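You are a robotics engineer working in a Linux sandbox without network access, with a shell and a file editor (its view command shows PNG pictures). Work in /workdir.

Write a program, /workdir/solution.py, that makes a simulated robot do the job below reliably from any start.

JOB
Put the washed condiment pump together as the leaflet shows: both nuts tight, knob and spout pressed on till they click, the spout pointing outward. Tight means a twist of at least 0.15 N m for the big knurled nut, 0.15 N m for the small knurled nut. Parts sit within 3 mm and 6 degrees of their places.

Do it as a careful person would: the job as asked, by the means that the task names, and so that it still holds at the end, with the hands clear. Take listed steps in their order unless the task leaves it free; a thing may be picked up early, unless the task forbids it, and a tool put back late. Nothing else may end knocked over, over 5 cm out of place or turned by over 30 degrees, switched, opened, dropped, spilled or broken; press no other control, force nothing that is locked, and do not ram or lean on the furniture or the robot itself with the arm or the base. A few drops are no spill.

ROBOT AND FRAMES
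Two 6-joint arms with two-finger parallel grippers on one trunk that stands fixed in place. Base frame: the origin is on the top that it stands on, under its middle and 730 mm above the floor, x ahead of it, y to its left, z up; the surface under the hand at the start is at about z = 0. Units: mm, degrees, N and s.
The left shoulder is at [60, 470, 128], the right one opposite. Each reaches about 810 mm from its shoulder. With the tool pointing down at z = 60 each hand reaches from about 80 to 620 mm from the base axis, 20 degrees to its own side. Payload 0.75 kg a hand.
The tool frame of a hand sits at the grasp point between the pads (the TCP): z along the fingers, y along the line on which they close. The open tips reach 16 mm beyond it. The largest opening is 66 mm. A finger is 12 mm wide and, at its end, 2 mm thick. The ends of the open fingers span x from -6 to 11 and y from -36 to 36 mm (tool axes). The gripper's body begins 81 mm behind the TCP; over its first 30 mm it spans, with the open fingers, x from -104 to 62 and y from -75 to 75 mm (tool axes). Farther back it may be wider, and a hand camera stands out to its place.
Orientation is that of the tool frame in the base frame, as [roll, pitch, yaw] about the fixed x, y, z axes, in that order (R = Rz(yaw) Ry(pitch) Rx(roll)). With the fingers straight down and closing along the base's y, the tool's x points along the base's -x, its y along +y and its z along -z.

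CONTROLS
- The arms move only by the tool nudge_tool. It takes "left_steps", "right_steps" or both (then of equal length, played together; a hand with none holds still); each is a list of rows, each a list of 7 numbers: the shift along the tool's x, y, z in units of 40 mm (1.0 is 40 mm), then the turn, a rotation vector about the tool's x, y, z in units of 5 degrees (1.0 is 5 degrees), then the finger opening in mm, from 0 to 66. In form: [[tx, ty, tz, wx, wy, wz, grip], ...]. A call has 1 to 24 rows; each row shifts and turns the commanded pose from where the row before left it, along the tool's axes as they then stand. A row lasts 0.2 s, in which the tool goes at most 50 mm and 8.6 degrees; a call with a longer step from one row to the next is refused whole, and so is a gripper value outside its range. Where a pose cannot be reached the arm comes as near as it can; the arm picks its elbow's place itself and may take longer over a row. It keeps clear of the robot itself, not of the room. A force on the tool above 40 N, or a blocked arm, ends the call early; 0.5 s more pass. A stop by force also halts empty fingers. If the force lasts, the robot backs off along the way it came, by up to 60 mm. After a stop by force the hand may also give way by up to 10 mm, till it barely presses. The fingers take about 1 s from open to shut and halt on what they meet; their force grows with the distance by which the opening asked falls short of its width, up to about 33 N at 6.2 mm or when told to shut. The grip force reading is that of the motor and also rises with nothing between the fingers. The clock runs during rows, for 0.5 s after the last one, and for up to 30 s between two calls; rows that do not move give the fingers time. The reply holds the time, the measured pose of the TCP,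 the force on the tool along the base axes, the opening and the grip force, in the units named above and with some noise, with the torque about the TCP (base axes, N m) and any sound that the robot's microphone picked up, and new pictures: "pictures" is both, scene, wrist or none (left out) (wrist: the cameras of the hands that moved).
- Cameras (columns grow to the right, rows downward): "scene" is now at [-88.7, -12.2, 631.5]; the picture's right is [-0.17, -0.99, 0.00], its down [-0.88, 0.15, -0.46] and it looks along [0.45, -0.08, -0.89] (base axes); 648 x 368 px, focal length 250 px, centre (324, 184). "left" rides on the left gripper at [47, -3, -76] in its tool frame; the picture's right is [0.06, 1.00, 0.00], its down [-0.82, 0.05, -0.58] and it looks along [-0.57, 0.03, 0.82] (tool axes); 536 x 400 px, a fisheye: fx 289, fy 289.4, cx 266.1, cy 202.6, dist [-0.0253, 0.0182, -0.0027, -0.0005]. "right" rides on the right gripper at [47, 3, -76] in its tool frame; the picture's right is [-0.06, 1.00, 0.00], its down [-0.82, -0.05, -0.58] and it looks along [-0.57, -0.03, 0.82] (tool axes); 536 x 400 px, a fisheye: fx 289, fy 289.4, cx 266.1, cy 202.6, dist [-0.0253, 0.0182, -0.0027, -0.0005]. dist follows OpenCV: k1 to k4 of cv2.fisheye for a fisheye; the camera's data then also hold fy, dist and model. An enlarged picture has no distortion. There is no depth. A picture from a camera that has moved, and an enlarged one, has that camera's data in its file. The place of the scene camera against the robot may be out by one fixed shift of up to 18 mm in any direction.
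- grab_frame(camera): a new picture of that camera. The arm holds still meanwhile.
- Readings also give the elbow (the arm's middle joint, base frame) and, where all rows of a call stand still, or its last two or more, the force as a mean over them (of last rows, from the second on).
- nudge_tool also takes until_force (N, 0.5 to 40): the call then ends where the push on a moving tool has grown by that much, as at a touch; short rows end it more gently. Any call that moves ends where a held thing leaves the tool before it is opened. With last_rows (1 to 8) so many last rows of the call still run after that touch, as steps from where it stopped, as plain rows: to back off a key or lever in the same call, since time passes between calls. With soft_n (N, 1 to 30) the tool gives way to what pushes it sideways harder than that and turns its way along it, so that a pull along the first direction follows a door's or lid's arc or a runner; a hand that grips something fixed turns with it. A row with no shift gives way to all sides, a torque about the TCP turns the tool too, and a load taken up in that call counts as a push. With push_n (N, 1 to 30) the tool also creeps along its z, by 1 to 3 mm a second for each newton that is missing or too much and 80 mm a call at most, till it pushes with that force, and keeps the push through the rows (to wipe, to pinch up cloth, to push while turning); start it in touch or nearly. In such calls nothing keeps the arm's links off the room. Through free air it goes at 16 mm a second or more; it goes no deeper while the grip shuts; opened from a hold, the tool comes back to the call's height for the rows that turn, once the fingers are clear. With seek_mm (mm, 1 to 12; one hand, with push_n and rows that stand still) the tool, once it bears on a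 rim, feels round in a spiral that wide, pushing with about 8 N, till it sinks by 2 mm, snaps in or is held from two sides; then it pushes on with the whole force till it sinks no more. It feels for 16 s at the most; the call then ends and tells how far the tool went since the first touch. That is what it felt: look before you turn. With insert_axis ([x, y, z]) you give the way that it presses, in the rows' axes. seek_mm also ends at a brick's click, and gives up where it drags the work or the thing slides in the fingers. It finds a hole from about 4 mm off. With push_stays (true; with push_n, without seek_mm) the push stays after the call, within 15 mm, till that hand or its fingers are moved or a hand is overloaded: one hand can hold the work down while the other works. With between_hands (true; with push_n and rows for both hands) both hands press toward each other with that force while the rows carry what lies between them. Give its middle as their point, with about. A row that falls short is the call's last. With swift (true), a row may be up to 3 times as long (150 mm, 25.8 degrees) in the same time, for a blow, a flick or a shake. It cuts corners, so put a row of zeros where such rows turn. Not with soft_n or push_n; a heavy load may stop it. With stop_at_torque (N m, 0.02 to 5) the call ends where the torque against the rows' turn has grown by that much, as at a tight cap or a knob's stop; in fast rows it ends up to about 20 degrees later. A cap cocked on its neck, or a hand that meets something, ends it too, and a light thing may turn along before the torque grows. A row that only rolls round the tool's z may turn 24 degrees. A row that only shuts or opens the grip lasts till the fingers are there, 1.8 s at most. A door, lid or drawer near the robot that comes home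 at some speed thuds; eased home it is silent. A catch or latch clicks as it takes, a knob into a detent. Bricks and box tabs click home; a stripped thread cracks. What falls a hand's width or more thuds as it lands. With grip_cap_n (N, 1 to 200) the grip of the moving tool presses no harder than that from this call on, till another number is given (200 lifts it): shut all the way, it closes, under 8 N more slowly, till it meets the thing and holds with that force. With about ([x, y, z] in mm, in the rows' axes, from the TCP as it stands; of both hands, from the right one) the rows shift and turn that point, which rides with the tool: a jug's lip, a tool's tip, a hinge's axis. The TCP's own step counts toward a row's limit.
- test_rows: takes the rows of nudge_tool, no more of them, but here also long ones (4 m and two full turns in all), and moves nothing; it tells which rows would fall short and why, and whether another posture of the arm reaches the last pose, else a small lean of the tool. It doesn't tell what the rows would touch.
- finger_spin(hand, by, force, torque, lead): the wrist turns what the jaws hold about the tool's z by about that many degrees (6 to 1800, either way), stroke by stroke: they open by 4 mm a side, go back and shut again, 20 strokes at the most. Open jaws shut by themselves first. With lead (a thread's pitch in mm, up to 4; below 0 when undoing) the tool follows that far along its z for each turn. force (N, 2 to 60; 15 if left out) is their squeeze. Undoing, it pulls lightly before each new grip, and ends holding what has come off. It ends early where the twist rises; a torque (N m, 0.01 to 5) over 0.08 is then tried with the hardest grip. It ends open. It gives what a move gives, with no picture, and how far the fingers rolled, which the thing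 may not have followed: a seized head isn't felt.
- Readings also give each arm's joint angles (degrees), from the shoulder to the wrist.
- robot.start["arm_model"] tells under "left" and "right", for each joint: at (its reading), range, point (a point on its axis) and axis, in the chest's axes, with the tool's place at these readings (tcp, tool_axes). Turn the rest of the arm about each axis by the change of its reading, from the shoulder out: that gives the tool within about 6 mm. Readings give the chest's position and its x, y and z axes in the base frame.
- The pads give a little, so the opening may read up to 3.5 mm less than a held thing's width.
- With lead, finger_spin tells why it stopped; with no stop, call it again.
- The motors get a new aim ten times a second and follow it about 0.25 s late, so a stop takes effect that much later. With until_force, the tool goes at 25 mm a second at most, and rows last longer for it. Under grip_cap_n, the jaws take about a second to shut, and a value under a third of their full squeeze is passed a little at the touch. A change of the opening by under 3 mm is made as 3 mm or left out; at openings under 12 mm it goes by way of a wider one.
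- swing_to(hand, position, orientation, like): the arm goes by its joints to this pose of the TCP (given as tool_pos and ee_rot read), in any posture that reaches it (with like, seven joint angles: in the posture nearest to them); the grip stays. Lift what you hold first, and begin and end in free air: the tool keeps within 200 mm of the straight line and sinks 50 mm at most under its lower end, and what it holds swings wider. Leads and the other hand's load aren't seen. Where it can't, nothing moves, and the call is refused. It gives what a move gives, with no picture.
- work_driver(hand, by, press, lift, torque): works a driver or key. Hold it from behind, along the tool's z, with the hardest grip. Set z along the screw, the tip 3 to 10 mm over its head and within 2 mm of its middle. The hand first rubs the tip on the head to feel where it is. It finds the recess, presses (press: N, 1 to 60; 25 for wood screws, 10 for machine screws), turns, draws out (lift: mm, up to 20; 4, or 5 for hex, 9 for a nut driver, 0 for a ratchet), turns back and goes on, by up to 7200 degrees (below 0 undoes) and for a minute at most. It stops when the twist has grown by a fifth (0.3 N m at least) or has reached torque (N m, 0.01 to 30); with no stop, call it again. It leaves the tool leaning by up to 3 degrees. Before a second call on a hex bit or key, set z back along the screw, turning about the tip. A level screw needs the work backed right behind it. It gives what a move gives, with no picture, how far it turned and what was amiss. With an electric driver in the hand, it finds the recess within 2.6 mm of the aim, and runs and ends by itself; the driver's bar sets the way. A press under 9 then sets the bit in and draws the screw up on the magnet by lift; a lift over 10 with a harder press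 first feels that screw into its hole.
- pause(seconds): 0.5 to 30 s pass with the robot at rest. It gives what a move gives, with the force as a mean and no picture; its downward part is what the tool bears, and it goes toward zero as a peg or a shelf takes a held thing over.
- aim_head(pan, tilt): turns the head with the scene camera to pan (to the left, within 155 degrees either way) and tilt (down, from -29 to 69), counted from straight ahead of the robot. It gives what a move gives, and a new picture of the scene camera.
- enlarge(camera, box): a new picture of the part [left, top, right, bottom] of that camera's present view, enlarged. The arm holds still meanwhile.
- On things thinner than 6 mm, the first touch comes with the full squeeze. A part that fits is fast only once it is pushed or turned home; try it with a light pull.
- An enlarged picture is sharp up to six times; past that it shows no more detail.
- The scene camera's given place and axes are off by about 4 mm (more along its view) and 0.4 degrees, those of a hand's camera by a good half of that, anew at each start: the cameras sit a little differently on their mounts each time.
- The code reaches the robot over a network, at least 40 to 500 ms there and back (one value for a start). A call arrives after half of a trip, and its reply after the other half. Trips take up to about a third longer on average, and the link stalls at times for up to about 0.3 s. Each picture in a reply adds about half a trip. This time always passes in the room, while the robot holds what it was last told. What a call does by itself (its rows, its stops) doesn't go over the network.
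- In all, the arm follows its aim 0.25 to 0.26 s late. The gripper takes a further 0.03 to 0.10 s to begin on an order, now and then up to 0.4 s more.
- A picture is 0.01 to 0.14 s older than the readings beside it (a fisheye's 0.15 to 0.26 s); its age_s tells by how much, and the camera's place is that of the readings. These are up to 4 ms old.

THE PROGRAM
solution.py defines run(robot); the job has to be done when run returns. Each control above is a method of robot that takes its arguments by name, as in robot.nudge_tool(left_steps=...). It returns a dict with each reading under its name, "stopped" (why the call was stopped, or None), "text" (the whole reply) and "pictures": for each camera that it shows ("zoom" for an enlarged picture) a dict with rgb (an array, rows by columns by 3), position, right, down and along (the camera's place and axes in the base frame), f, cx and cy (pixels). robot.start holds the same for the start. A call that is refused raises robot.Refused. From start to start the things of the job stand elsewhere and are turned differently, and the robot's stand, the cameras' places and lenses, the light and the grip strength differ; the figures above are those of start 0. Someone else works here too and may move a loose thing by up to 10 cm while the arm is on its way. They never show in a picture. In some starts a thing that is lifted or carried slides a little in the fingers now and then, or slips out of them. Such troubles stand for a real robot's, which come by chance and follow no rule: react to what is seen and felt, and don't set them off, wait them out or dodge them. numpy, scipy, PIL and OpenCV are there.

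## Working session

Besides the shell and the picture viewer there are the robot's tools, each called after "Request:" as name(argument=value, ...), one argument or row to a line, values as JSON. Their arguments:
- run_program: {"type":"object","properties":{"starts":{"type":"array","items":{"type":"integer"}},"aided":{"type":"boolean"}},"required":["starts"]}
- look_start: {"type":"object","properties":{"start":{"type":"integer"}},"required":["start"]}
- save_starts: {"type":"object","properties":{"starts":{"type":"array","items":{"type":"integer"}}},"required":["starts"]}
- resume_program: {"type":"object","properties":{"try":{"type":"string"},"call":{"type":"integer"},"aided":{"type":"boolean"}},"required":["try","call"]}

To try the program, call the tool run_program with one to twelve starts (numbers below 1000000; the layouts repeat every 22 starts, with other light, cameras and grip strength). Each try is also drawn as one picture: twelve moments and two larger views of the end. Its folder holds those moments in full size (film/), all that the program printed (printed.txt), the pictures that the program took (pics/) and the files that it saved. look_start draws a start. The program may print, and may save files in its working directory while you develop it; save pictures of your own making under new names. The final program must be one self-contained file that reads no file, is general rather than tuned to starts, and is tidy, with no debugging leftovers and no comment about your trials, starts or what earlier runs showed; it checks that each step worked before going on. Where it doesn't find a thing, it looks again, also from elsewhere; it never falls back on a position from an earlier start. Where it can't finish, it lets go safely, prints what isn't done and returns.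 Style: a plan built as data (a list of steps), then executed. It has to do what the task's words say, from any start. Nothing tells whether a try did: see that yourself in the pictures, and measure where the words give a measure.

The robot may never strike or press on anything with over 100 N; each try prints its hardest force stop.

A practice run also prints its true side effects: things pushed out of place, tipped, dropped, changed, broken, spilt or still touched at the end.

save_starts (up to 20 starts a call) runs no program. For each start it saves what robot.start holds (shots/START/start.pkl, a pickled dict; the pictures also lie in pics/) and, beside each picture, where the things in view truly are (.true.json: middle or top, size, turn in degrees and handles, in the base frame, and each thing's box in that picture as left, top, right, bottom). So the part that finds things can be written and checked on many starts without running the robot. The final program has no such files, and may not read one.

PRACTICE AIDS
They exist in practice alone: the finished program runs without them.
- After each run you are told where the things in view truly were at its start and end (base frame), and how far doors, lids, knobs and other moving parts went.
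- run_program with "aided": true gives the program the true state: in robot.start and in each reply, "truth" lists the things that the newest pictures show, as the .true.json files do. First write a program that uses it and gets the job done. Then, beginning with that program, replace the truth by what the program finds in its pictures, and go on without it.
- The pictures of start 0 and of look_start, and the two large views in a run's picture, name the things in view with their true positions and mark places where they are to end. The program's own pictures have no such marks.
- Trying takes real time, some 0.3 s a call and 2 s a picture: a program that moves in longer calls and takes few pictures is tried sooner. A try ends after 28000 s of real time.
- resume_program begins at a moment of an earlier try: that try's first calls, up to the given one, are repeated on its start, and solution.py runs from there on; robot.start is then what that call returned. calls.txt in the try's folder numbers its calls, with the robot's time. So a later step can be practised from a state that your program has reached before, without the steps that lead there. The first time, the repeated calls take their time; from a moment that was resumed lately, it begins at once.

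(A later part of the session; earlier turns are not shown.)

View /workdir/pics/m.png

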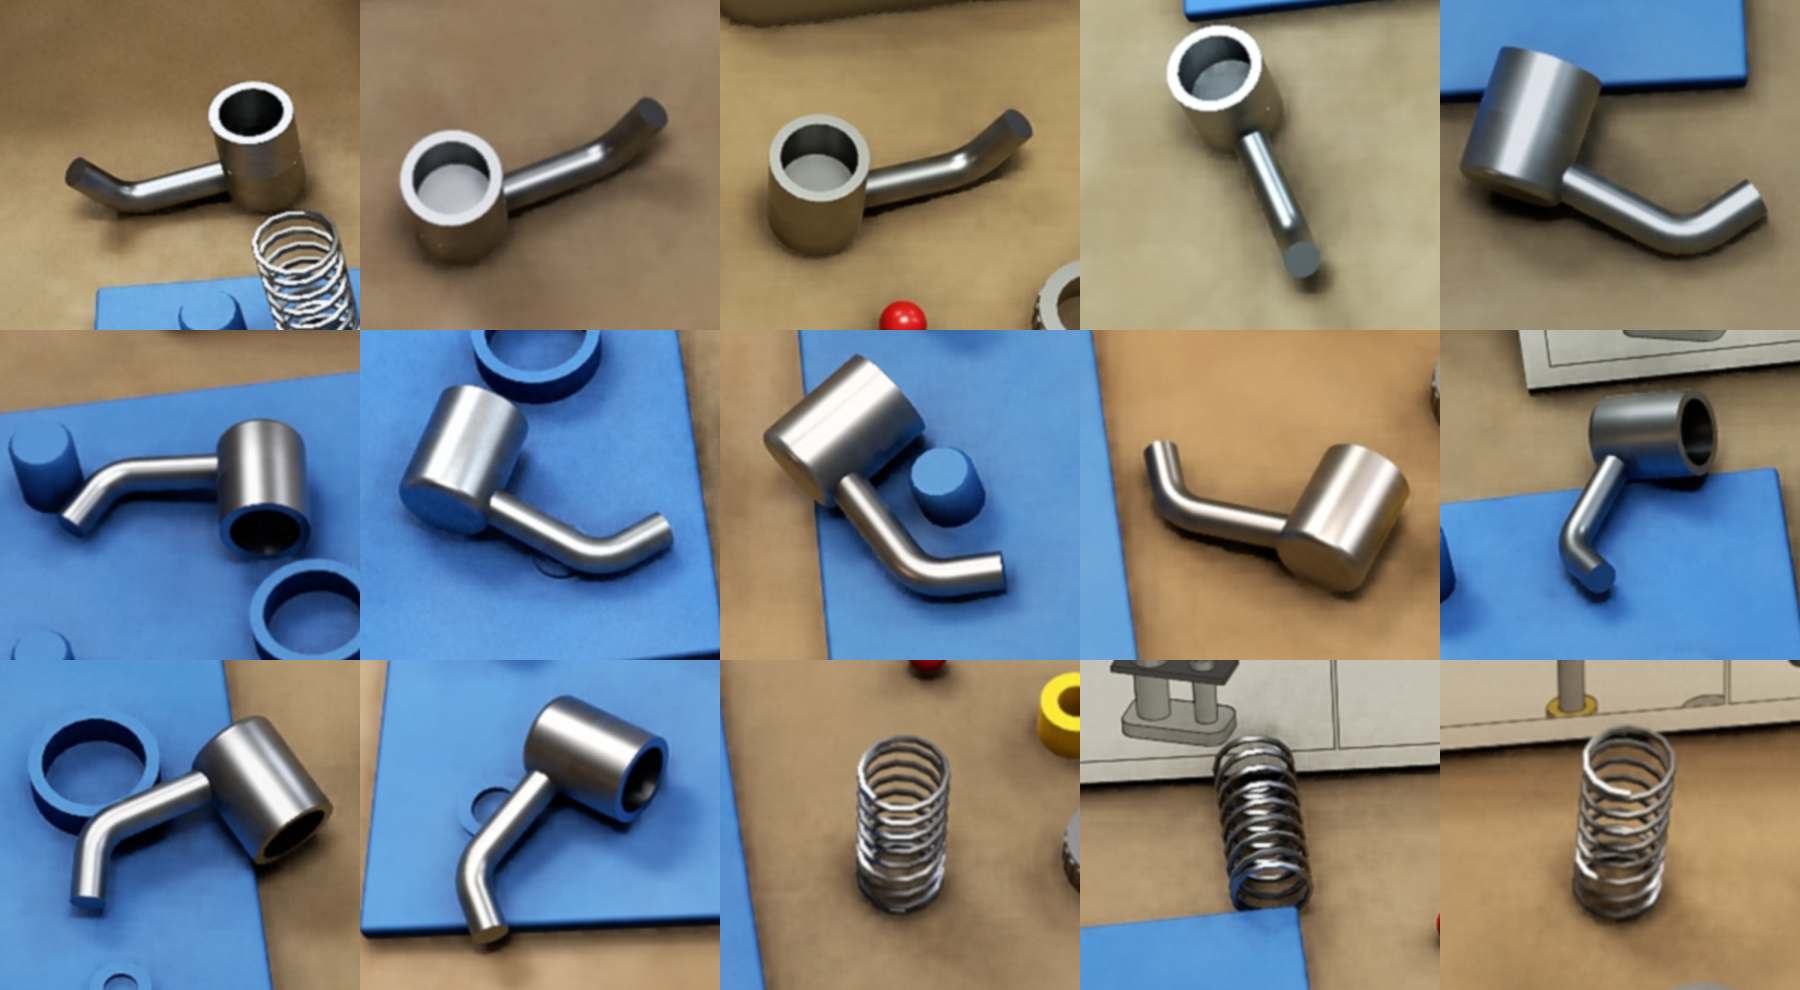

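```bash
cd /workdir; ls -la . src dev runs | head -100; wc -l src/*.py dev/*.py
```

```text
.:
total 36
drwxr-xr-x  8 agent agent 4096 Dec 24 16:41 .
drwxr-xr-x 22 root  root  4096 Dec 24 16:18 ..
drwxr-xr-x  3 agent agent 4096 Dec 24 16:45 dev
drwxr-xr-x  2 agent agent 4096 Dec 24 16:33 pics
drwxr-xr-x 31 agent agent 4096 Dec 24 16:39 runs
drwxr-xr-x 22 agent agent 4096 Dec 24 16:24 shots
-rw-r--r--  1 agent agent  922 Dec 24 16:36 solution.py
drwxr-xr-x  2 agent agent 4096 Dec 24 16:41 src
drwxr-xr-x  3 agent agent 4096 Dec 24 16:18 start0

dev:
total 64
drwxr-xr-x 3 agent agent 4096 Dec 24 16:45 .
drwxr-xr-x 8 agent agent 4096 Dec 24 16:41 ..
drwxr-xr-x 2 agent agent 4096 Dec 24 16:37 __pycache__
-rw-r--r-- 1 agent agent 1673 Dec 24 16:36 base.py
-rw-r--r-- 1 agent agent 3362 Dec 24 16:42 camT.pkl
-rw-r--r-- 1 agent agent 1886 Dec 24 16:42 lib.py
-rw-r--r-- 1 agent agent 5759 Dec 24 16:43 models.py
-rw-r--r-- 1 agent agent  637 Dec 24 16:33 mont.py
-rw-r--r-- 1 agent agent  725 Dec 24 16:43 p.pkl
-rw-r--r-- 1 agent agent  245 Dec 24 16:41 t1.py
-rw-r--r-- 1 agent agent  865 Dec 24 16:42 t2.py
-rw-r--r-- 1 agent agent 1091 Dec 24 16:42 t3.py
-rw-r--r-- 1 agent agent  570 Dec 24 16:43 t4.py
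-rw-r--r-- 1 agent agent 1803 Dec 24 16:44 t5.py
-rw-r--r-- 1 agent agent  458 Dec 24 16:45 t6.py

runs:
total 124
drwxr-xr-x 31 agent agent 4096 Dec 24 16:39 .
drwxr-xr-x  8 agent agent 4096 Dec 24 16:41 ..
drwxr-xr-x  4 agent agent 4096 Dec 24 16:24 002_start0
drwxr-xr-x  4 agent agent 4096 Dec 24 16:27 003_start1
drwxr-xr-x  4 agent agent 4096 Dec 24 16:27 003_start18
drwxr-xr-x  4 agent agent 4096 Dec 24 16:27 003_start2
drwxr-xr-x  4 agent agent 4096 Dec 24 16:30 004_start0
drwxr-xr-x  4 agent agent 4096 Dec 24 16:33 005_start0
drwxr-xr-x  4 agent agent 4096 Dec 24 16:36 006_start0
drwxr-xr-x  4 agent agent 4096 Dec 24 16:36 006_start2
drwxr-xr-x  4 agent agent 4096 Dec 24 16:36 006_start4
drwxr-xr-x  4 agent agent 4096 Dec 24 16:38 007_start0
drwxr-xr-x  4 agent agent 4096 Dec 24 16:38 007_start1
drwxr-xr-x  4 agent agent 4096 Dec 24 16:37 007_start2
drwxr-xr-x  4 agent agent 4096 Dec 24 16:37 007_start3
drwxr-xr-x  4 agent agent 4096 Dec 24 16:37 007_start4
drwxr-xr-x  4 agent agent 4096 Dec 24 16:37 007_start5
drwxr-xr-x  4 agent agent 4096 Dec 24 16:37 007_start6
drwxr-xr-x  4 agent agent 4096 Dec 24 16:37 007_start7
drwxr-xr-x  4 agent agent 4096 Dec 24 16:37 007_start8
drwxr-xr-x  4 agent agent 4096 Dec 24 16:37 007_start9
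drwxr-xr-x  4 agent agent 4096 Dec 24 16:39 008_start10
drwxr-xr-x  4 agent agent 4096 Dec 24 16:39 008_start11
drwxr-xr-x  4 agent agent 4096 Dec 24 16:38 008_start12
drwxr-xr-x  4 agent agent 4096 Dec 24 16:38 008_start13
drwxr-xr-x  4 agent agent 4096 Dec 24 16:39 008_start14
drwxr-xr-x  4 agent agent 4096 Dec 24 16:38 008_start15
drwxr-xr-x  4 agent agent 4096 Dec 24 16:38 008_start16
drwxr-xr-x  4 agent agent 4096 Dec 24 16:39 008_start17
drwxr-xr-x  4 agent agent 4096 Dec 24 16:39 008_start18
drwxr-xr-x  4 agent agent 4096 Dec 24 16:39 008_start19

src:
total 36
drwxr-xr-x 2 agent agent 4096 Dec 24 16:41 .
drwxr-xr-x 8 agent agent 4096 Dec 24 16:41 ..
-rw-r--r-- 1 agent agent 2188 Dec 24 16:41 10_geom.py
-rw-r--r-- 1 agent agent 8321 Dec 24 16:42 20_shapes.py
-rw-r--r-- 1 agent agent 8868 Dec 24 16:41 30_vision.py
   96 src/10_geom.py
  194 src/20_shapes.py
  170 src/30_vision.py
   35 dev/base.py
   38 dev/lib.py
   95 dev/models.py
   15 dev/mont.py
    5 dev/t1.py
   19 dev/t2.py
   19 dev/t3.py
   16 dev/t4.py
   37 dev/t5.py
    9 dev/t6.py
  748 total
```

```bash
cd /workdir; cat src/10_geom.py src/20_shapes.py src/30_vision.py
```

```text
import itertools
from collections import namedtuple

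import cv2
import numpy as np
from scipy.spatial.transform import Rotation

# ---------------------------------------------------------------------------
# Geometry. Lengths are in mm, angles in degrees, poses are 4 x 4 matrices.
# ---------------------------------------------------------------------------

X, Y, Z = np.eye(3)
norm = np.linalg.norm


def vec(*values):
    return np.array(values, float)


def unit(v):
    return v / np.maximum(norm(v, axis=-1, keepdims=True), 1e-12)


def turn(rotvec):
    return Rotation.from_rotvec(np.radians(rotvec)).as_matrix()


def rotvec_of(R):
    return np.degrees(Rotation.from_matrix(R).as_rotvec())


def angle_between(a, b):
    return np.degrees(np.arctan2(norm(np.cross(a, b)), np.dot(a, b)))


def turn_onto(a, b):
    """The shortest rotation that takes direction a to direction b."""
    return turn(unit(np.cross(a, b)) * angle_between(a, b))


def heading(degrees):
    return vec(np.cos(np.radians(degrees)), np.sin(np.radians(degrees)), 0)


def bearing(v):
    return np.degrees(np.arctan2(v[1], v[0]))


def wrap(degrees):
    return (degrees + 180) % 360 - 180


def frame(p=(0, 0, 0), R=None):
    T = np.eye(4)
    T[:3, 3] = p
    if R is not None:
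        T[:3, :3] = R
    return T


def inverse(T):
    return frame(-T[:3, :3].T @ T[:3, 3], T[:3, :3].T)


def apply(T, points):
    return np.asarray(points, float) @ T[:3, :3].T + T[:3, 3]


def shifted(T, v):
    return frame(T[:3, 3] + v, T[:3, :3])


def about(pivot, R):
    """The motion that turns space by R round a point."""
    return frame(pivot - R @ pivot, R)


def motion(x, pivot):
    """The motion given by a shift x[:3] and a rotation vector x[3:] round a point."""
    return shifted(about(pivot, turn(x[3:])), x[:3])


def difference(A, B):
    """Shift and rotation vector, in base axes, that take pose B to pose A."""
    return np.r_[A[:3, 3] - B[:3, 3], rotvec_of(A[:3, :3] @ B[:3, :3].T)]


def between(A, B, share):
    d = difference(B, A) * share
    return frame(A[:3, 3] + d[:3], turn(d[3:]) @ A[:3, :3])


def spread(*sigmas):
    return np.diag(np.square(np.array(sigmas, float)))


# ---------------------------------------------------------------------------
# Shapes. Each tells which of its edges an eye sees and which points it hides.
# ---------------------------------------------------------------------------

SKIN = 0.2


def circle(radius, step):
    count = int(np.clip(2 * np.pi * radius / step, 10, 120))
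    a = np.arange(count) * 2 * np.pi / count
    c, s, o = np.cos(a), np.sin(a), np.zeros(count)
    return np.c_[c, s, o], np.c_[-s, c, o]


def segment(a, b, step):
    count = int(np.clip(round(norm(b - a) / step), 1, 60))
    share = (np.arange(count)[:, None] + 0.5) / count
    return a + share * (b - a), np.tile(unit(b - a), (count, 1))


def joined(pieces):
    if not pieces:
        return np.zeros((0, 3)), np.zeros((0, 3))
    return tuple(np.concatenate(column) for column in zip(*pieces))


def clipped(normals, offsets, points, eye):
    """The stretch of each line of sight that lies inside a set of half-spaces."""
    height = points @ normals.T - offsets
    rate = (eye - points) @ normals.T
    rate = np.where(np.abs(rate) < 1e-9, 1e-9, rate)
    t = -height / rate
    return np.where(rate < 0, t, 0).max(1, initial=0), np.where(rate > 0, t, 1).min(1, initial=1)


class Lathe:
    """A convex turned solid. profile: (radius, height) from the foot up; rings:
    (radius, height, facing) of further circles on its top (1), foot (-1) or side (0)."""

    def __init__(self, profile, rings=(), place=None, rims=(True, True)):
        self.profile = np.array(profile, float)
        self.rings, self.rims = rings, rims
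        self.place = np.eye(4) if place is None else place
        self.back = inverse(self.place)
        d = np.diff(self.profile, axis=0)
        self.faces = np.vstack([(0, -1), unit(np.c_[d[:, 1], -d[:, 0]]), (0, 1)])
        self.radius = self.profile[:, 0].max()
        self.low, self.high = self.profile[0, 1], self.profile[-1, 1]

    def edges(self, eye, step):
        eye = apply(self.back, eye)
        pieces = []
        last = len(self.profile) - 1
        for i, (r, z) in enumerate(self.profile):
            if (i == 0 and not self.rims[0]) or (i == last and not self.rims[1]):
                continue
            out, along = circle(r, step)
            pair = self.faces[i:i + 2]
            front = np.outer(out @ eye - r, pair[:, 0]) + (eye[2] - z) * pair[:, 1] > 0
            sharp = pair[0] @ pair[1] < 0.8
            seen = front.any(1) if sharp else front[:, 0] != front[:, 1]
            pieces.append(((out * r + z * Z)[seen], along[seen]))
        for (r0, z0), (r1, z1), (nr, nz) in zip(self.profile, self.profile[1:], self.faces[1:]):
            cosine = (r0 - nz * (eye[2] - z0) / max(nr, 1e-6)) / max(np.hypot(*eye[:2]), 1e-6)
            if abs(cosine) < 1 and np.hypot(r1 - r0, z1 - z0) > 0.4 * step:
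                for side in (1, -1):
                    out = heading(bearing(eye) + side * np.degrees(np.arccos(cosine)))
                    pieces.append(segment(out * r0 + z0 * Z, out * r1 + z1 * Z, step))
        for r, z, facing in self.rings:
            out, along = circle(r, step)
            seen = np.full(len(out), (eye[2] - z) * facing > 0) if facing else out @ eye > r
            pieces.append(((out * r + z * Z)[seen], along[seen]))
        points, tangents = joined(pieces)
        return apply(self.place, points), tangents @ self.place[:3, :3].T

    def hides(self, points, eye, grow=0.0):
        points, eye = apply(self.back, points), apply(self.back, eye)
        grow -= SKIN
        t0, t1 = clipped(np.array([Z, -Z]), vec(self.high + grow, grow - self.low), points, eye)
        p, d = points[:, :2], (eye - points)[:, :2]
        a = np.maximum((d * d).sum(1), 1e-9)
        b = (p * d).sum(1)
        disc = b * b - a * ((p * p).sum(1) - (self.radius + grow) ** 2)
        root = np.sqrt(np.maximum(disc, 0))
        return (disc > 0) & (np.maximum(t0, (-b - root) / a) < np.minimum(t1, (-b + root) / a))

    def beads(self):
        """Points that stand for the solid's surface in clearance tests."""
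        heights = np.linspace(self.low, self.high, int((self.high - self.low) / 7) + 2)
        ring = circle(self.radius, 7)[0] * self.radius
        return apply(self.place, np.concatenate([ring + z * Z for z in heights]))


def drum(radius, low, high, **more):
    return Lathe([(radius, low), (radius, high)], **more)


def pipe(a, b, radius, **more):
    a, b = np.array(a, float), np.array(b, float)
    return drum(radius, 0, norm(b - a), place=frame(a, turn_onto(Z, b - a)), **more)


class Ball:
    def __init__(self, radius):
        self.radius, self.centre = radius, radius * Z

    def edges(self, eye, step):
        d = eye - self.centre
        sine = self.radius / norm(d)
        out, along = circle(self.radius, step)
        R = turn_onto(Z, d)
        return self.centre + self.radius * (out * np.sqrt(1 - sine ** 2) + sine * Z) @ R.T, along @ R.T

    def hides(self, points, eye, grow=0.0):
        d = unit(eye - points)
        ahead = np.maximum(((self.centre - points) * d).sum(1), 0)
        return norm(points + ahead[:, None] * d - self.centre, axis=1) < self.radius + grow - SKIN

    def beads(self):
        return np.vstack([circle(self.radius, 7)[0] * self.radius + self.centre, 2 * self.centre])


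class Slab:
    """An upright prism on a convex outline (anticlockwise); holes: (x, y, radius)."""

    def __init__(self, outline, low, high, holes=()):
        self.corners = np.c_[np.array(outline, float), np.zeros(len(outline))]
        self.ends = np.roll(self.corners, -1, axis=0)
        self.sides = unit(np.cross(self.ends - self.corners, Z))
        self.low, self.high, self.holes = low, high, holes
        self.normals = np.vstack([self.sides, Z, -Z])
        self.offsets = np.r_[(self.sides * self.corners).sum(1), high, -low]

    def edges(self, eye, step):
        pieces = []
        front = self.normals @ eye > self.offsets
        for z, face in ((self.high, front[-2]), (self.low, front[-1])):
            for a, b, side in zip(self.corners, self.ends, front):
                if face or side:
                    pieces.append(segment(a + z * Z, b + z * Z, step))
            for x, y, r in self.holes if face else ():
                out, along = circle(r, step)
                pieces.append((out * r + (x, y, z), along))
        return joined(pieces)

    def hides(self, points, eye, grow=0.0):
        t0, t1 = clipped(self.normals, self.offsets + grow - SKIN, points, eye)
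        return t0 < t1

    def beads(self):
        rim = np.concatenate([segment(a, b, 7)[0] for a, b in zip(self.corners, self.ends)])
        middle = rim.mean(0)
        rings = [middle + (rim - middle) * share for share in (1, 0.75, 0.5, 0.25)]
        return np.concatenate(rings) + self.high * Z


def oblong(length, width, corner=0.0):
    outline = []
    for quarter, (sx, sy) in enumerate(((1, 1), (-1, 1), (-1, -1), (1, -1))):
        centre = vec(sx * (length / 2 - corner), sy * (width / 2 - corner))
        for a in np.linspace(0, 90, 6) if corner else (0,):
            outline.append(centre + corner * heading(90 * quarter + a)[:2])
    return outline


class Thing:
    """Shapes at a pose in the base frame."""

    def __init__(self, name, shapes, T=None):
        self.name, self.shapes = name, shapes
        self.T = np.eye(4) if T is None else T

    def at(self, T):
        return Thing(self.name, self.shapes, T)

    def edges(self, eye, step):
        eye = apply(inverse(self.T), eye)
        pieces = [shape.edges(eye, step) for shape in self.shapes]
        points, tangents = joined(pieces)
        if len(pieces) > 1:
            owner = np.repeat(np.arange(len(pieces)), [len(piece[0]) for piece in pieces])
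            hidden = np.any([shape.hides(points, eye) & (owner != i) for i, shape in enumerate(self.shapes)], axis=0)
            points, tangents = points[~hidden], tangents[~hidden]
        return apply(self.T, points), tangents @ self.T[:3, :3].T

    def hides(self, points, eye, grow=0.0):
        back = inverse(self.T)
        points, eye = apply(back, points), apply(back, eye)
        return np.any([shape.hides(points, eye, grow) for shape in self.shapes], axis=0)

    def beads(self):
        return apply(self.T, np.concatenate([shape.beads() for shape in self.shapes]))


# ---------------------------------------------------------------------------
# Pictures, and fitting shapes to their edges.
# ---------------------------------------------------------------------------

Fit = namedtuple("Fit", "move share count information")


class View:
    """A picture with its lens and its camera's pose."""

    def __init__(self, picture, T=None):
        self.image = cv2.GaussianBlur(picture["rgb"].astype(np.float32), (0, 0), 0.8)
        self.size = vec(*self.image.shape[1::-1])
        self.focal = vec(picture["f"], picture.get("fy", picture["f"]))
        self.centre = vec(picture["cx"], picture["cy"]) - 0.5
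        self.dist = picture.get("dist")
        axes = np.c_[picture["right"], picture["down"], picture["along"]]
        self.told = frame(picture["position"], Rotation.from_matrix(axes).as_matrix())
        self.T = self.told if T is None else T
        self.fields = {}

    @property
    def eye(self):
        return self.T[:3, 3]

    def project(self, points):
        p = (np.atleast_2d(points) - self.eye) @ self.T[:3, :3]
        if self.dist is None:
            return p[:, :2] / np.maximum(p[:, 2:], 1e-3) * self.focal + self.centre
        r = np.maximum(norm(p[:, :2], axis=1), 1e-9)
        theta = np.arctan2(r, p[:, 2])
        bent = theta * np.polyval([*self.dist[::-1], 1], np.minimum(theta, 1.3) ** 2)
        return p[:, :2] * (bent / r)[:, None] * self.focal + self.centre

    def rays(self, pixels):
        p = (np.atleast_2d(pixels) - self.centre) / self.focal
        if self.dist is not None:
            bent = theta = np.maximum(norm(p, axis=1), 1e-9)
            for _ in range(4):
                theta = bent / np.polyval([*self.dist[::-1], 1], theta ** 2)
            p = p * (np.tan(theta) / bent)[:, None]
        return unit(np.c_[p, np.ones(len(p))]) @ self.T[:3, :3].T

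    def on_level(self, pixels, z):
        d = self.rays(pixels)
        return self.eye + d * ((z - self.eye[2]) / np.minimum(d[:, 2], -1e-3))[:, None]

    def scale(self, point):
        """Pixels per mm at a point."""
        return self.focal[0] / norm(point - self.eye)

    def inside(self, pixels, margin=3):
        return ((pixels >= margin) & (pixels <= self.size - 1 - margin)).all(1)

    def sample(self, pixels, image=None):
        grid = np.atleast_3d(pixels).astype(np.float32) if pixels.ndim > 2 else pixels[None].astype(np.float32)
        values = cv2.remap(self.image if image is None else image, grid, None, cv2.INTER_LINEAR,
                           borderMode=cv2.BORDER_REPLICATE)
        return values if pixels.ndim > 2 else values[0]

    def outline(self, things, hiders=(), spacing=4.0):
        """Visible edge points of the things: in space, in the picture, and their normals there."""
        pieces = []
        for thing in things:
            points, tangents = thing.edges(self.eye, spacing / self.scale(thing.T[:3, 3]))
            seen = self.inside(self.project(points))
            for other in things:
                if other is not thing:
                    seen &= ~other.hides(points, self.eye)
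            for other in hiders:
                seen &= ~other.hides(points, self.eye, 1.0)
            pieces.append((points[seen], tangents[seen]))
        points, tangents = joined(pieces)
        pixels = self.project(points)
        along = self.project(points + 0.1 * tangents) - pixels
        return points, pixels, unit(along)[:, ::-1] * (1, -1)

    def seek_edges(self, pixels, normals, reach):
        """For each point the way along its normal to the likeliest edge, and that edge's weight."""
        k = np.arange(-reach - 1.5, reach + 1.6, 0.5)
        line = pixels[:, None] + k[None, :, None] * normals[:, None]
        aside = (normals[:, ::-1] * (1.5, -1.5))[:, None]
        strips = [self.sample(line + s * aside) for s in (-1, 0, 1)]
        profile = sum(strips) / 3
        slope = norm(profile[:, 4:] - profile[:, :-4], axis=2) / 2
        sideways = norm(strips[2] - strips[0], axis=2)[:, 3:-3] / 3
        before, here, after = slope[:, :-2], slope[:, 1:-1], slope[:, 2:]
        strength = here / (here + 8.0) * ((here > before) & (here >= after) & (here > 2 * sideways) & (here > 2))
        k = k[3:-3]
        best = np.argmax(strength * np.exp(-0.5 * (k / reach) ** 2), axis=1)
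        pick = np.arange(len(pixels)), best
        curve = np.minimum(before[pick] - 2 * here[pick] + after[pick], -1e-6)
        return k[best] + 0.25 * (before[pick] - after[pick]) / curve, strength[pick]

    def field(self, blur):
        """Edge direction (doubled angle) times strength, spread by a blur."""
        if not self.fields:
            gx, gy = (cv2.Sobel(self.image, cv2.CV_32F, *d, scale=1 / 8) for d in ((1, 0), (0, 1)))
            a, b = (gx * gx - gy * gy).sum(2), 2 * (gx * gy).sum(2)
            power = np.hypot(a, b) + 1e-6
            slope, half = np.sqrt(power), np.arctan2(b, a) / 2
            here = np.dstack(np.meshgrid(np.arange(self.size[0]), np.arange(self.size[1])))
            step = np.dstack([np.cos(half), np.sin(half)])
            crest = (slope >= self.sample(here + step, slope)) & (slope > self.sample(here - step, slope))
            weight = crest * power / (power + 36.0) * (slope > 2.5)
            self.fields[0] = (np.dstack([a, b]) * (weight / power)[..., None]).astype(np.float32)
        if blur not in self.fields:
            wide = cv2.GaussianBlur(self.fields[0], (0, 0), blur) * (2.5 * blur)
            self.fields[blur] = wide / np.maximum(norm(wide, axis=2, keepdims=True), 1)
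        return self.fields[blur]

    def slide(self, pixels, normals, reach, blur=1.5):
        """How well an outline lies on edges for each shift within reach: (scores, shifts)."""
        field, stride = self.field(blur), max(1, int(blur))
        reach = int(reach / stride + 1) * stride
        spots = np.round(pixels).astype(int)
        low, high = spots.min(0) - reach, spots.max(0) + reach + 1
        patch = np.zeros((*(high - low)[::-1], 2), np.float32)
        a, b = np.maximum(low, 0), np.minimum(high, self.size.astype(int))
        patch[a[1] - low[1]:b[1] - low[1], a[0] - low[0]:b[0] - low[0]] = field[a[1]:b[1], a[0]:b[0]]
        doubled = np.c_[normals[:, 0] ** 2 - normals[:, 1] ** 2, 2 * normals.prod(1)].astype(np.float32)
        k = np.arange(-reach, reach + 1, stride)
        total = np.zeros((len(k), len(k), 2), np.float32)
        for (u, v), d in zip(spots - low - reach, doubled):
            total += patch[v:v + 2 * reach + 1:stride, u:u + 2 * reach + 1:stride] * d
        return total.sum(2) / len(spots), np.dstack(np.meshgrid(k, k))

    def best_shift(self, things, reach, hiders=(), blur=1.5):
        """The shift in the picture that lays the things' outline best on edges, and its score."""
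        _, pixels, normals = self.outline(things, hiders, 5.0)
        if len(pixels) < 8:
            return np.zeros(2), 0.0
        scores, shifts = self.slide(pixels, normals, reach, blur)
        best = np.unravel_index(np.argmax(scores), scores.shape)
        return shifts[best].astype(float), float(scores[best])


def fit(things, views, pivot, doubt, start=None, hiders=(), reaches=(6, 4, 3, 2, 1.5, 1.5)):
    """The common motion of the things that lays their edges on those in the views.

    doubt is the covariance, before looking, of the shift and of the turn round the pivot."""
    prior = np.linalg.inv(doubt)
    x = np.zeros(6) if start is None else np.array(start, float)
    result = Fit(motion(x, pivot), 0.0, 0, np.zeros((6, 6)))
    for reach in reaches:
        move = motion(x, pivot)
        moved = [thing.at(move @ thing.T) for thing in things]
        rows = []
        for view in views:
            points, pixels, normals = view.outline(moved, hiders)
            if len(points):
                slopes = np.stack([((view.project(points + 0.01 * e) - pixels) * normals).sum(1) * 100
                                   for e in (X, Y, Z)], axis=1)
                turning = np.radians(np.cross(points - pivot - x[:3], slopes))
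                rows.append((np.c_[slopes, turning], *view.seek_edges(pixels, normals, reach)))
        if not rows:
            return result
        J, gap, strength = (np.concatenate(column) for column in zip(*rows))
        step = np.zeros(6)
        trust = min(1.0, 60 / len(gap)) / 0.3 ** 2
        for _ in range(6):
            weight = trust * strength / (1 + ((gap - J @ step) / (0.25 * reach + 0.1)) ** 2) ** 1.5
            information = J.T @ (J * weight[:, None])
            step = np.linalg.solve(information + prior, J.T @ (weight * gap) - prior @ x)
        x = np.r_[x[:3] + step[:3], rotvec_of(turn(step[3:]) @ turn(x[3:]))]
        share = np.mean((strength > 0) & (np.abs(gap - J @ step) < 1.0))
        result = Fit(motion(x, pivot), float(share), len(gap), information)
    return result
```

```bash
cd /workdir; cat dev/base.py dev/lib.py dev/mont.py dev/models.py; cat solution.py
```

```text
import numpy as np, pickle, time
from scipy.spatial.transform import Rotation as Rot
def rpy(a): return Rot.from_euler('xyz',a,degrees=True).as_matrix()
def rv(v): return Rot.from_rotvec(np.radians(v)).as_matrix()
def logr(R): return np.degrees(Rot.from_matrix(R).as_rotvec())
DOWN=np.diag([-1.,1,-1])
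class Rec:
    def __init__(s,robot):
        s.r=robot; s.last=robot.start; s.log=[('start',{},robot.start)]; s.f=open('log.txt','w'); s.grip={h:min(66,robot.start[h+'_width']) for h in('left','right')}
    def call(s,name,**k):
        t=time.time()
        r=getattr(s.r,name)(**k); s.log.append((name,k,r))
        if 'time_s' in r and 'right_tool_pos' in r: s.last=r
        return r
    def p(s,*a): print(*a,file=s.f,flush=True)
    def save(s): pickle.dump(s.log,open('rec.pkl','wb'))
    def pose(s,h): return np.array(s.last[h+'_tool_pos']),rpy(s.last[h+'_ee_rot'])
    def rows(s,h,p,R,grip=None,step=30,ang=6,hold=0):
        p0,R0=s.pose(h)
        if grip is not None: s.grip[h]=grip
        w=logr(R0.T@R); d=np.array(p)-p0
        n=int(max(1,np.ceil(np.linalg.norm(d)/step),np.ceil(np.linalg.norm(w)/ang)))
        rows=[]
        for i in range(n):
            Ri=R0@rv(w*i/n)
            rows.append([*(Ri.T@d/n/40),*(w/n/5),s.grip[h]])
        rows+=[[0,0,0,0,0,0,s.grip[h]]]*hold
        return [[float(x) for x in r] for r in rows]
    def move(s,h,p,R,grip=None,step=30,ang=6,hold=0,**k):
        rows=s.rows(h,p,R,grip,step,ang,hold)
        while rows:
            r=s.call('nudge_tool',**{h+'_steps':rows[:24]},**k); rows=rows[24:]
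        return r
    def err(s,h,p,R):
        p0,R0=s.pose(h); return np.round(p0-p,1),np.round(logr(R0@R.T),1)
import glob, pickle, json, sys, os, time
for _f in sorted(glob.glob('/workdir/src/[0-9]*.py')):
    exec(compile(open(_f).read(), _f, 'exec'), globals())
from PIL import Image
sys.path.insert(0,'/workdir/dev')
from mont import mont
np.set_printoptions(precision=2,suppress=True,linewidth=170)
def draw(view, things, hiders=(), up=1, crop=None, color=(255,0,255), spacing=4.0, base=None):
    im=np.clip(view.image,0,255).astype(np.uint8) if base is None else base
    _,px,_=view.outline(things,hiders,spacing)
    o=np.zeros(2)
    if crop is not None and len(px):
        lo=np.maximum(px.min(0)-crop,0).astype(int); hi=(px.max(0)+crop).astype(int)
        im=im[lo[1]:hi[1],lo[0]:hi[0]]; o=lo
    im=cv2.resize(im,None,fx=up,fy=up,interpolation=cv2.INTER_CUBIC)
    for p in px:
        q=((p-o+0.5)*up-0.5)*16
        cv2.circle(im,(int(q[0]),int(q[1])),14,color,-1,cv2.LINE_AA,4)
    return im
def survey_rec(s):
    d=glob.glob(f'/workdir/runs/00[78]_start{s}')[0]
    L=pickle.load(open(d+'/rec.pkl','rb'))
    truth={}
    for n,k,r in L:
        for o in r.get('truth',[]) or []: truth[(o['name'],tuple(o['centre']))]=o
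    scene=[r for n,k,r in L if n=='aim_head'][0]['pictures']['scene']
    zooms=[r['pictures']['zoom'] for n,k,r in L if n=='enlarge']
    return scene,zooms,list(truth.values())
def mosaic_of(scene,zooms):
    tiles=[]
    for z in zooms[:9]:
        k=z['f']/scene['f']; u=int(round(scene['cx']-z['cx']/k)); v=int(round(scene['cy']-z['cy']/k))
        ref=scene['rgb'][v:v+92,u:u+162].astype(np.float32); small=cv2.resize(z['rgb'],(162,92),interpolation=cv2.INTER_AREA).astype(np.float32)
        ok=(ref.max(2)<240)&(ref.min(2)>30)
        g=np.median(ref[ok]/np.maximum(small[ok],1),axis=0)
        tiles.append(np.clip(z['rgb']*g,0,255).astype(np.uint8))
    M=np.vstack([np.hstack(tiles[3*i:3*i+3]) for i in range(3)])
    return dict(zooms[0],rgb=M)
import sys
from PIL import Image
def mont(files,out,cols=3,w=536,h=400):
    rows=(len(files)+cols-1)//cols
    W=Image.new('RGB',(cols*w,rows*h))
    from PIL import ImageDraw
    for k,f in enumerate(files):
        im=Image.open(f).convert('RGB') if isinstance(f,str) else Image.fromarray(f)
        s=min(w/im.width,h/im.height)
        im=im.resize((int(im.width*s),int(im.height*s)),Image.LANCZOS)
        if isinstance(f,str): ImageDraw.Draw(im).text((3,3),f.split('/')[-1],fill=(255,0,255))
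        W.paste(im,((k%cols)*w,(k//cols)*h))
    W.save(out)
if __name__=='__main__':
    mont(sys.argv[3:],sys.argv[1],int(sys.argv[2]))
from lib import *
P0=dict(cr=12,ch=15,cb=6.3, Nr=23.5,Nh=21,Nb=6.2, nr=16.5,nh=14,nb=11.6, 
  bL=136,bW=76,bH=16,bC=18, bx=-35,br=21,bh=84,tr=18.5,th=104,tb=15.8, rx=35,rr=14,rh=84,ur=11,uh=128,ub=7.6,
  pL=148,pW=58,pH=8,px=-35,pb=19.5,qx=35,qb=11.8,
  gr=15,gh=14,gc=1.0,o0=5.5,o1=8.5,sr=5.5,sh=98,sc=1.0,
  kr=19,k0=12,kh=26,kf=3.5,ks=11,
  cR=14.5,cH=36,cB=11.6,cF=1.0,tz=27,tR=5,t1=48,t2x=65,t2z=14)
def knobhead(p):
    f=p['kf']; pr=[]
    for a in (0,30,60,90): pr.append((p['kr']-f+f*np.sin(np.radians(a)),p['k0']+f-f*np.cos(np.radians(a))))
    for a in (90,60,30,0): pr.append((p['kr']-f+f*np.sin(np.radians(a)),p['kh']-f+f*np.cos(np.radians(a))))
    return Lathe(pr)
def build(name,p):
    if name=='inlet ball': return [Ball(9.5)]
    if name=='outlet ball': return [Ball(7.0)]
    if name=='portion collar': return [drum(p['cr'],0,p['ch'],rings=[(p['cb'],p['ch'],1),(p['cb'],0,-1)])]
    if name=='big knurled nut': return [drum(p['Nr'],0,p['Nh'],rings=[(p['Nb'],p['Nh'],1)])]
    if name=='small knurled nut': return [drum(p['nr'],0,p['nh'],rings=[(p['nb'],p['nh'],1)])]
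    if name=='pump body':
        B=frame((p['bx'],0,0)); R=frame((p['rx'],0,0))
        return [Slab(oblong(p['bL'],p['bW'],p['bC']),0,p['bH']),
          drum(p['br'],p['bH'],p['bh'],place=B), drum(p['tr'],p['bh'],p['th'],rings=[(p['tb'],p['th'],1)],place=B),
          drum(p['rr'],p['bH'],p['rh'],place=R), drum(p['ur'],p['rh'],p['uh'],rings=[(p['ub'],p['uh'],1)],place=R)]
    if name=='cover plate': return [Slab(oblong(p['pL'],p['pW']),0,p['pH'],holes=[(p['px'],0,p['pb']),(p['qx'],0,p['qb'])])]
    if name=='plunger':
        return [drum(p['gr'],p['gc'],p['gh'],rings=[(p['gr'],p['o0'],0),(p['gr'],p['o1'],0)]),
          Lathe([(p['sr'],p['gh']),(p['sr'],p['sh']-p['sc']),(p['sr']-p['sc'],p['sh'])])]
    if name=='plunger knob': return [knobhead(p),drum(p['ks'],0,p['k0'],rims=(True,False))]
    if name=='pump spout':
        return [drum(p['cR'],0,p['cH'],rings=[(p['cB'],0,-1)]),pipe((p['cR'],0,p['tz']),(p['t1'],0,p['tz']),p['tR'],rims=(False,False)),pipe((p['t1'],0,p['tz']),(p['t2x'],0,p['t2z']),p['tR'],rims=(False,True))]
def true_thing(o,p):
    sh=build(o['name'],p)
    if sh is None or o['tilt']!=0: return None
    c=np.array(o['centre']); z=o['foot_top_z'][0]
    return Thing(o['name'],sh,frame((c[0],c[1],z),turn(Z*o['yaw'])))
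from scipy.spatial import cKDTree
def fit_dims(builder,keys,p,items,rounds=5,reaches=(6,4,3,2,1.5,1.5,1.5),verbose=True):
    """items: list of dict(views,T,doubt,hiders). Schur-reduced GN on the dims."""
    p=dict(p)
    for it in range(rounds):
        reach=reaches[min(it,len(reaches)-1)]
        H=np.eye(len(keys))*0.05; g=np.zeros(len(keys)); shares=[]
        sh=builder(p); alt=[builder(dict(p,**{k:p[k]+0.2})) for k in keys]
        for I in items:
            t=Thing('x',sh,I['T'])
            F=fit([t],I['views'],I['T'][:3,3],I['doubt'],hiders=I.get('hiders',()),reaches=(reach+1,reach))
            t=t.at(F.move@t.T); I['T']=t.T; shares.append(F.share); I['share']=F.share
            JJ=[];GG=[];WW=[]
            for V in I['views']:
                P,px,n=V.outline([t],I.get('hiders',()))
                if len(P)<5: continue
                gap,w=V.seek_edges(px,n,reach)
                sl=np.stack([((V.project(P+0.01*e)-px)*n).sum(1)*100 for e in (X,Y,Z)],1)
                Jp=np.c_[sl,np.radians(np.cross(P-t.T[:3,3],sl))]
                cols=[]
                for a in alt:
                    P2,px2,n2=V.outline([Thing('x',a,t.T)],(),1.0)
                    d,i=cKDTree(np.c_[P2]).query(P)
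                    c=((px2[i]-px)*n2[i]).sum(1)*np.sign((n2[i]*n).sum(1))/0.2
                    cols.append(np.where((np.abs((n2[i]*n).sum(1))>0.95)&(np.abs(c)<3*V.scale(P[0])),c,0))
                JJ.append(np.c_[Jp,np.array(cols).T]);GG.append(gap);WW.append(w/(1+(gap/(0.3*reach))**2)**1.5)
            if not JJ: continue
            J=np.vstack(JJ);gap=np.concatenate(GG);w=np.concatenate(WW)
            A=J.T@(J*w[:,None]);b=J.T@(w*gap); A[:6,:6]+=np.linalg.inv(I['doubt'])*0.5
            K=A[6:,:6]@np.linalg.inv(A[:6,:6])
            H+=A[6:,6:]-K@A[:6,6:]; g+=b[6:]-K@b[:6]
        d=np.linalg.solve(H,g)
        for k,v in zip(keys,d): p[k]+=float(np.clip(v,-3,3))
    if verbose: print({k:round(p[k],2) for k in keys},'share',np.round(np.mean(shares),2),len(shares))
    return p
def views_of(s):
    scene,zooms,truth=survey_rec(s); T=pickle.load(open('/workdir/dev/camT.pkl','rb'))[s]
    return View(mosaic_of(scene,zooms),T),[View(z,T) for z in zooms[9:]],truth
P1=dict(P0,cr=12,cb=6.3,ch=15,Nr=23.5,Nb=6.3,Nh=21,nr=16.5,nb=11.4,nh=14,pL=148,pW=58,pH=8,px=-33,pb=18.9,qx=37,qb=11.8,
 gr=14.9,gh=16.3,o0=6,o1=9.6,sr=5.9,sh=97.5,kr=18.8,k0=12.2,kf=2.7,ks=10.8,bL=134.4,bW=74.5,bH=17.8,bC=18,bx=-33,br=20.9,bh=85,tr=18,th=107,tb=15.3,rx=37,rr=13.9,rh=85,ur=11,uh=128,ub=7.6)
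def world_of(s):
    M,Zs,truth=views_of(s); W=[]
    for o in truth:
        t=true_thing(o,P1)
        if t is None: continue
        F=fit([t],[M],t.T[:3,3],spread(1,1,.05,.01,.01,1),reaches=(3,2,1.5)); W.append(t.at(F.move@t.T))
    return W
def localise(V,W,rolls=(-6,-3,0,3,6),reach=50):
    T0=V.T.copy(); best=None
    for r in rolls:
        V.T=T0@frame(R=turn(Z*r))
        sh,sc=V.best_shift(W,reach,blur=3)
        if best is None or sc>best[0]:
            a,b=V.rays([V.centre,V.centre+sh]); best=(sc,about(V.eye,turn_onto(b,a))@V.T)
    V.T=T0; move=T0@inverse(best[1])
    x=np.r_[apply(move,V.eye)-V.eye,rotvec_of(move[:3,:3])]
    F=fit(W,[V],V.eye,spread(20,20,20,6,6,6),start=x,reaches=(12,10,8,6,4,3,2,1.5,1.5,1.5))
    V.T=inverse(F.move)@T0
    return F,best[0]
def toolT(r,h): return frame(r[h+'_tool_pos'],Rotation.from_euler('xyz',r[h+'_ee_rot'],degrees=True).as_matrix())
import sys; sys.path.insert(0,'/workdir/dev')
from base import *
def run(robot):
    R=Rec(robot)
    for h,s in(('left',1),('right',-1)):
        p,_=R.pose(h)
        R.move(h,[p[0],p[1],max(p[2],280)],DOWN)
        R.move(h,[330,s*480,290],DOWN)
    r=R.call('aim_head',pan=-8,tilt=62)
    c=r['pictures']['scene']
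    for v in (40,132,224):
        for u in (110,272,434):
            R.call('enlarge',camera='scene',box=[u,v,u+162,v+92])
    def zoom(P,w=108,h=61):
        d=np.array(P)-c['position']
        u=c['cx']+c['f']*d@c['right']/(d@c['along']); v=c['cy']+c['f']*d@c['down']/(d@c['along'])
        u=int(np.clip(u-w/2,0,648-w)); v=int(np.clip(v-h/2,0,368-h))
        return R.call('enlarge',camera='scene',box=[u,v,u+w,v+h])
    zoom([60,470,0],216,122); zoom([60,-470,0],216,122)
    for o in r['truth']:
        if o['name'] in('pump body','pump spout','plunger','spring'): zoom(o['centre'])
    R.save()
```

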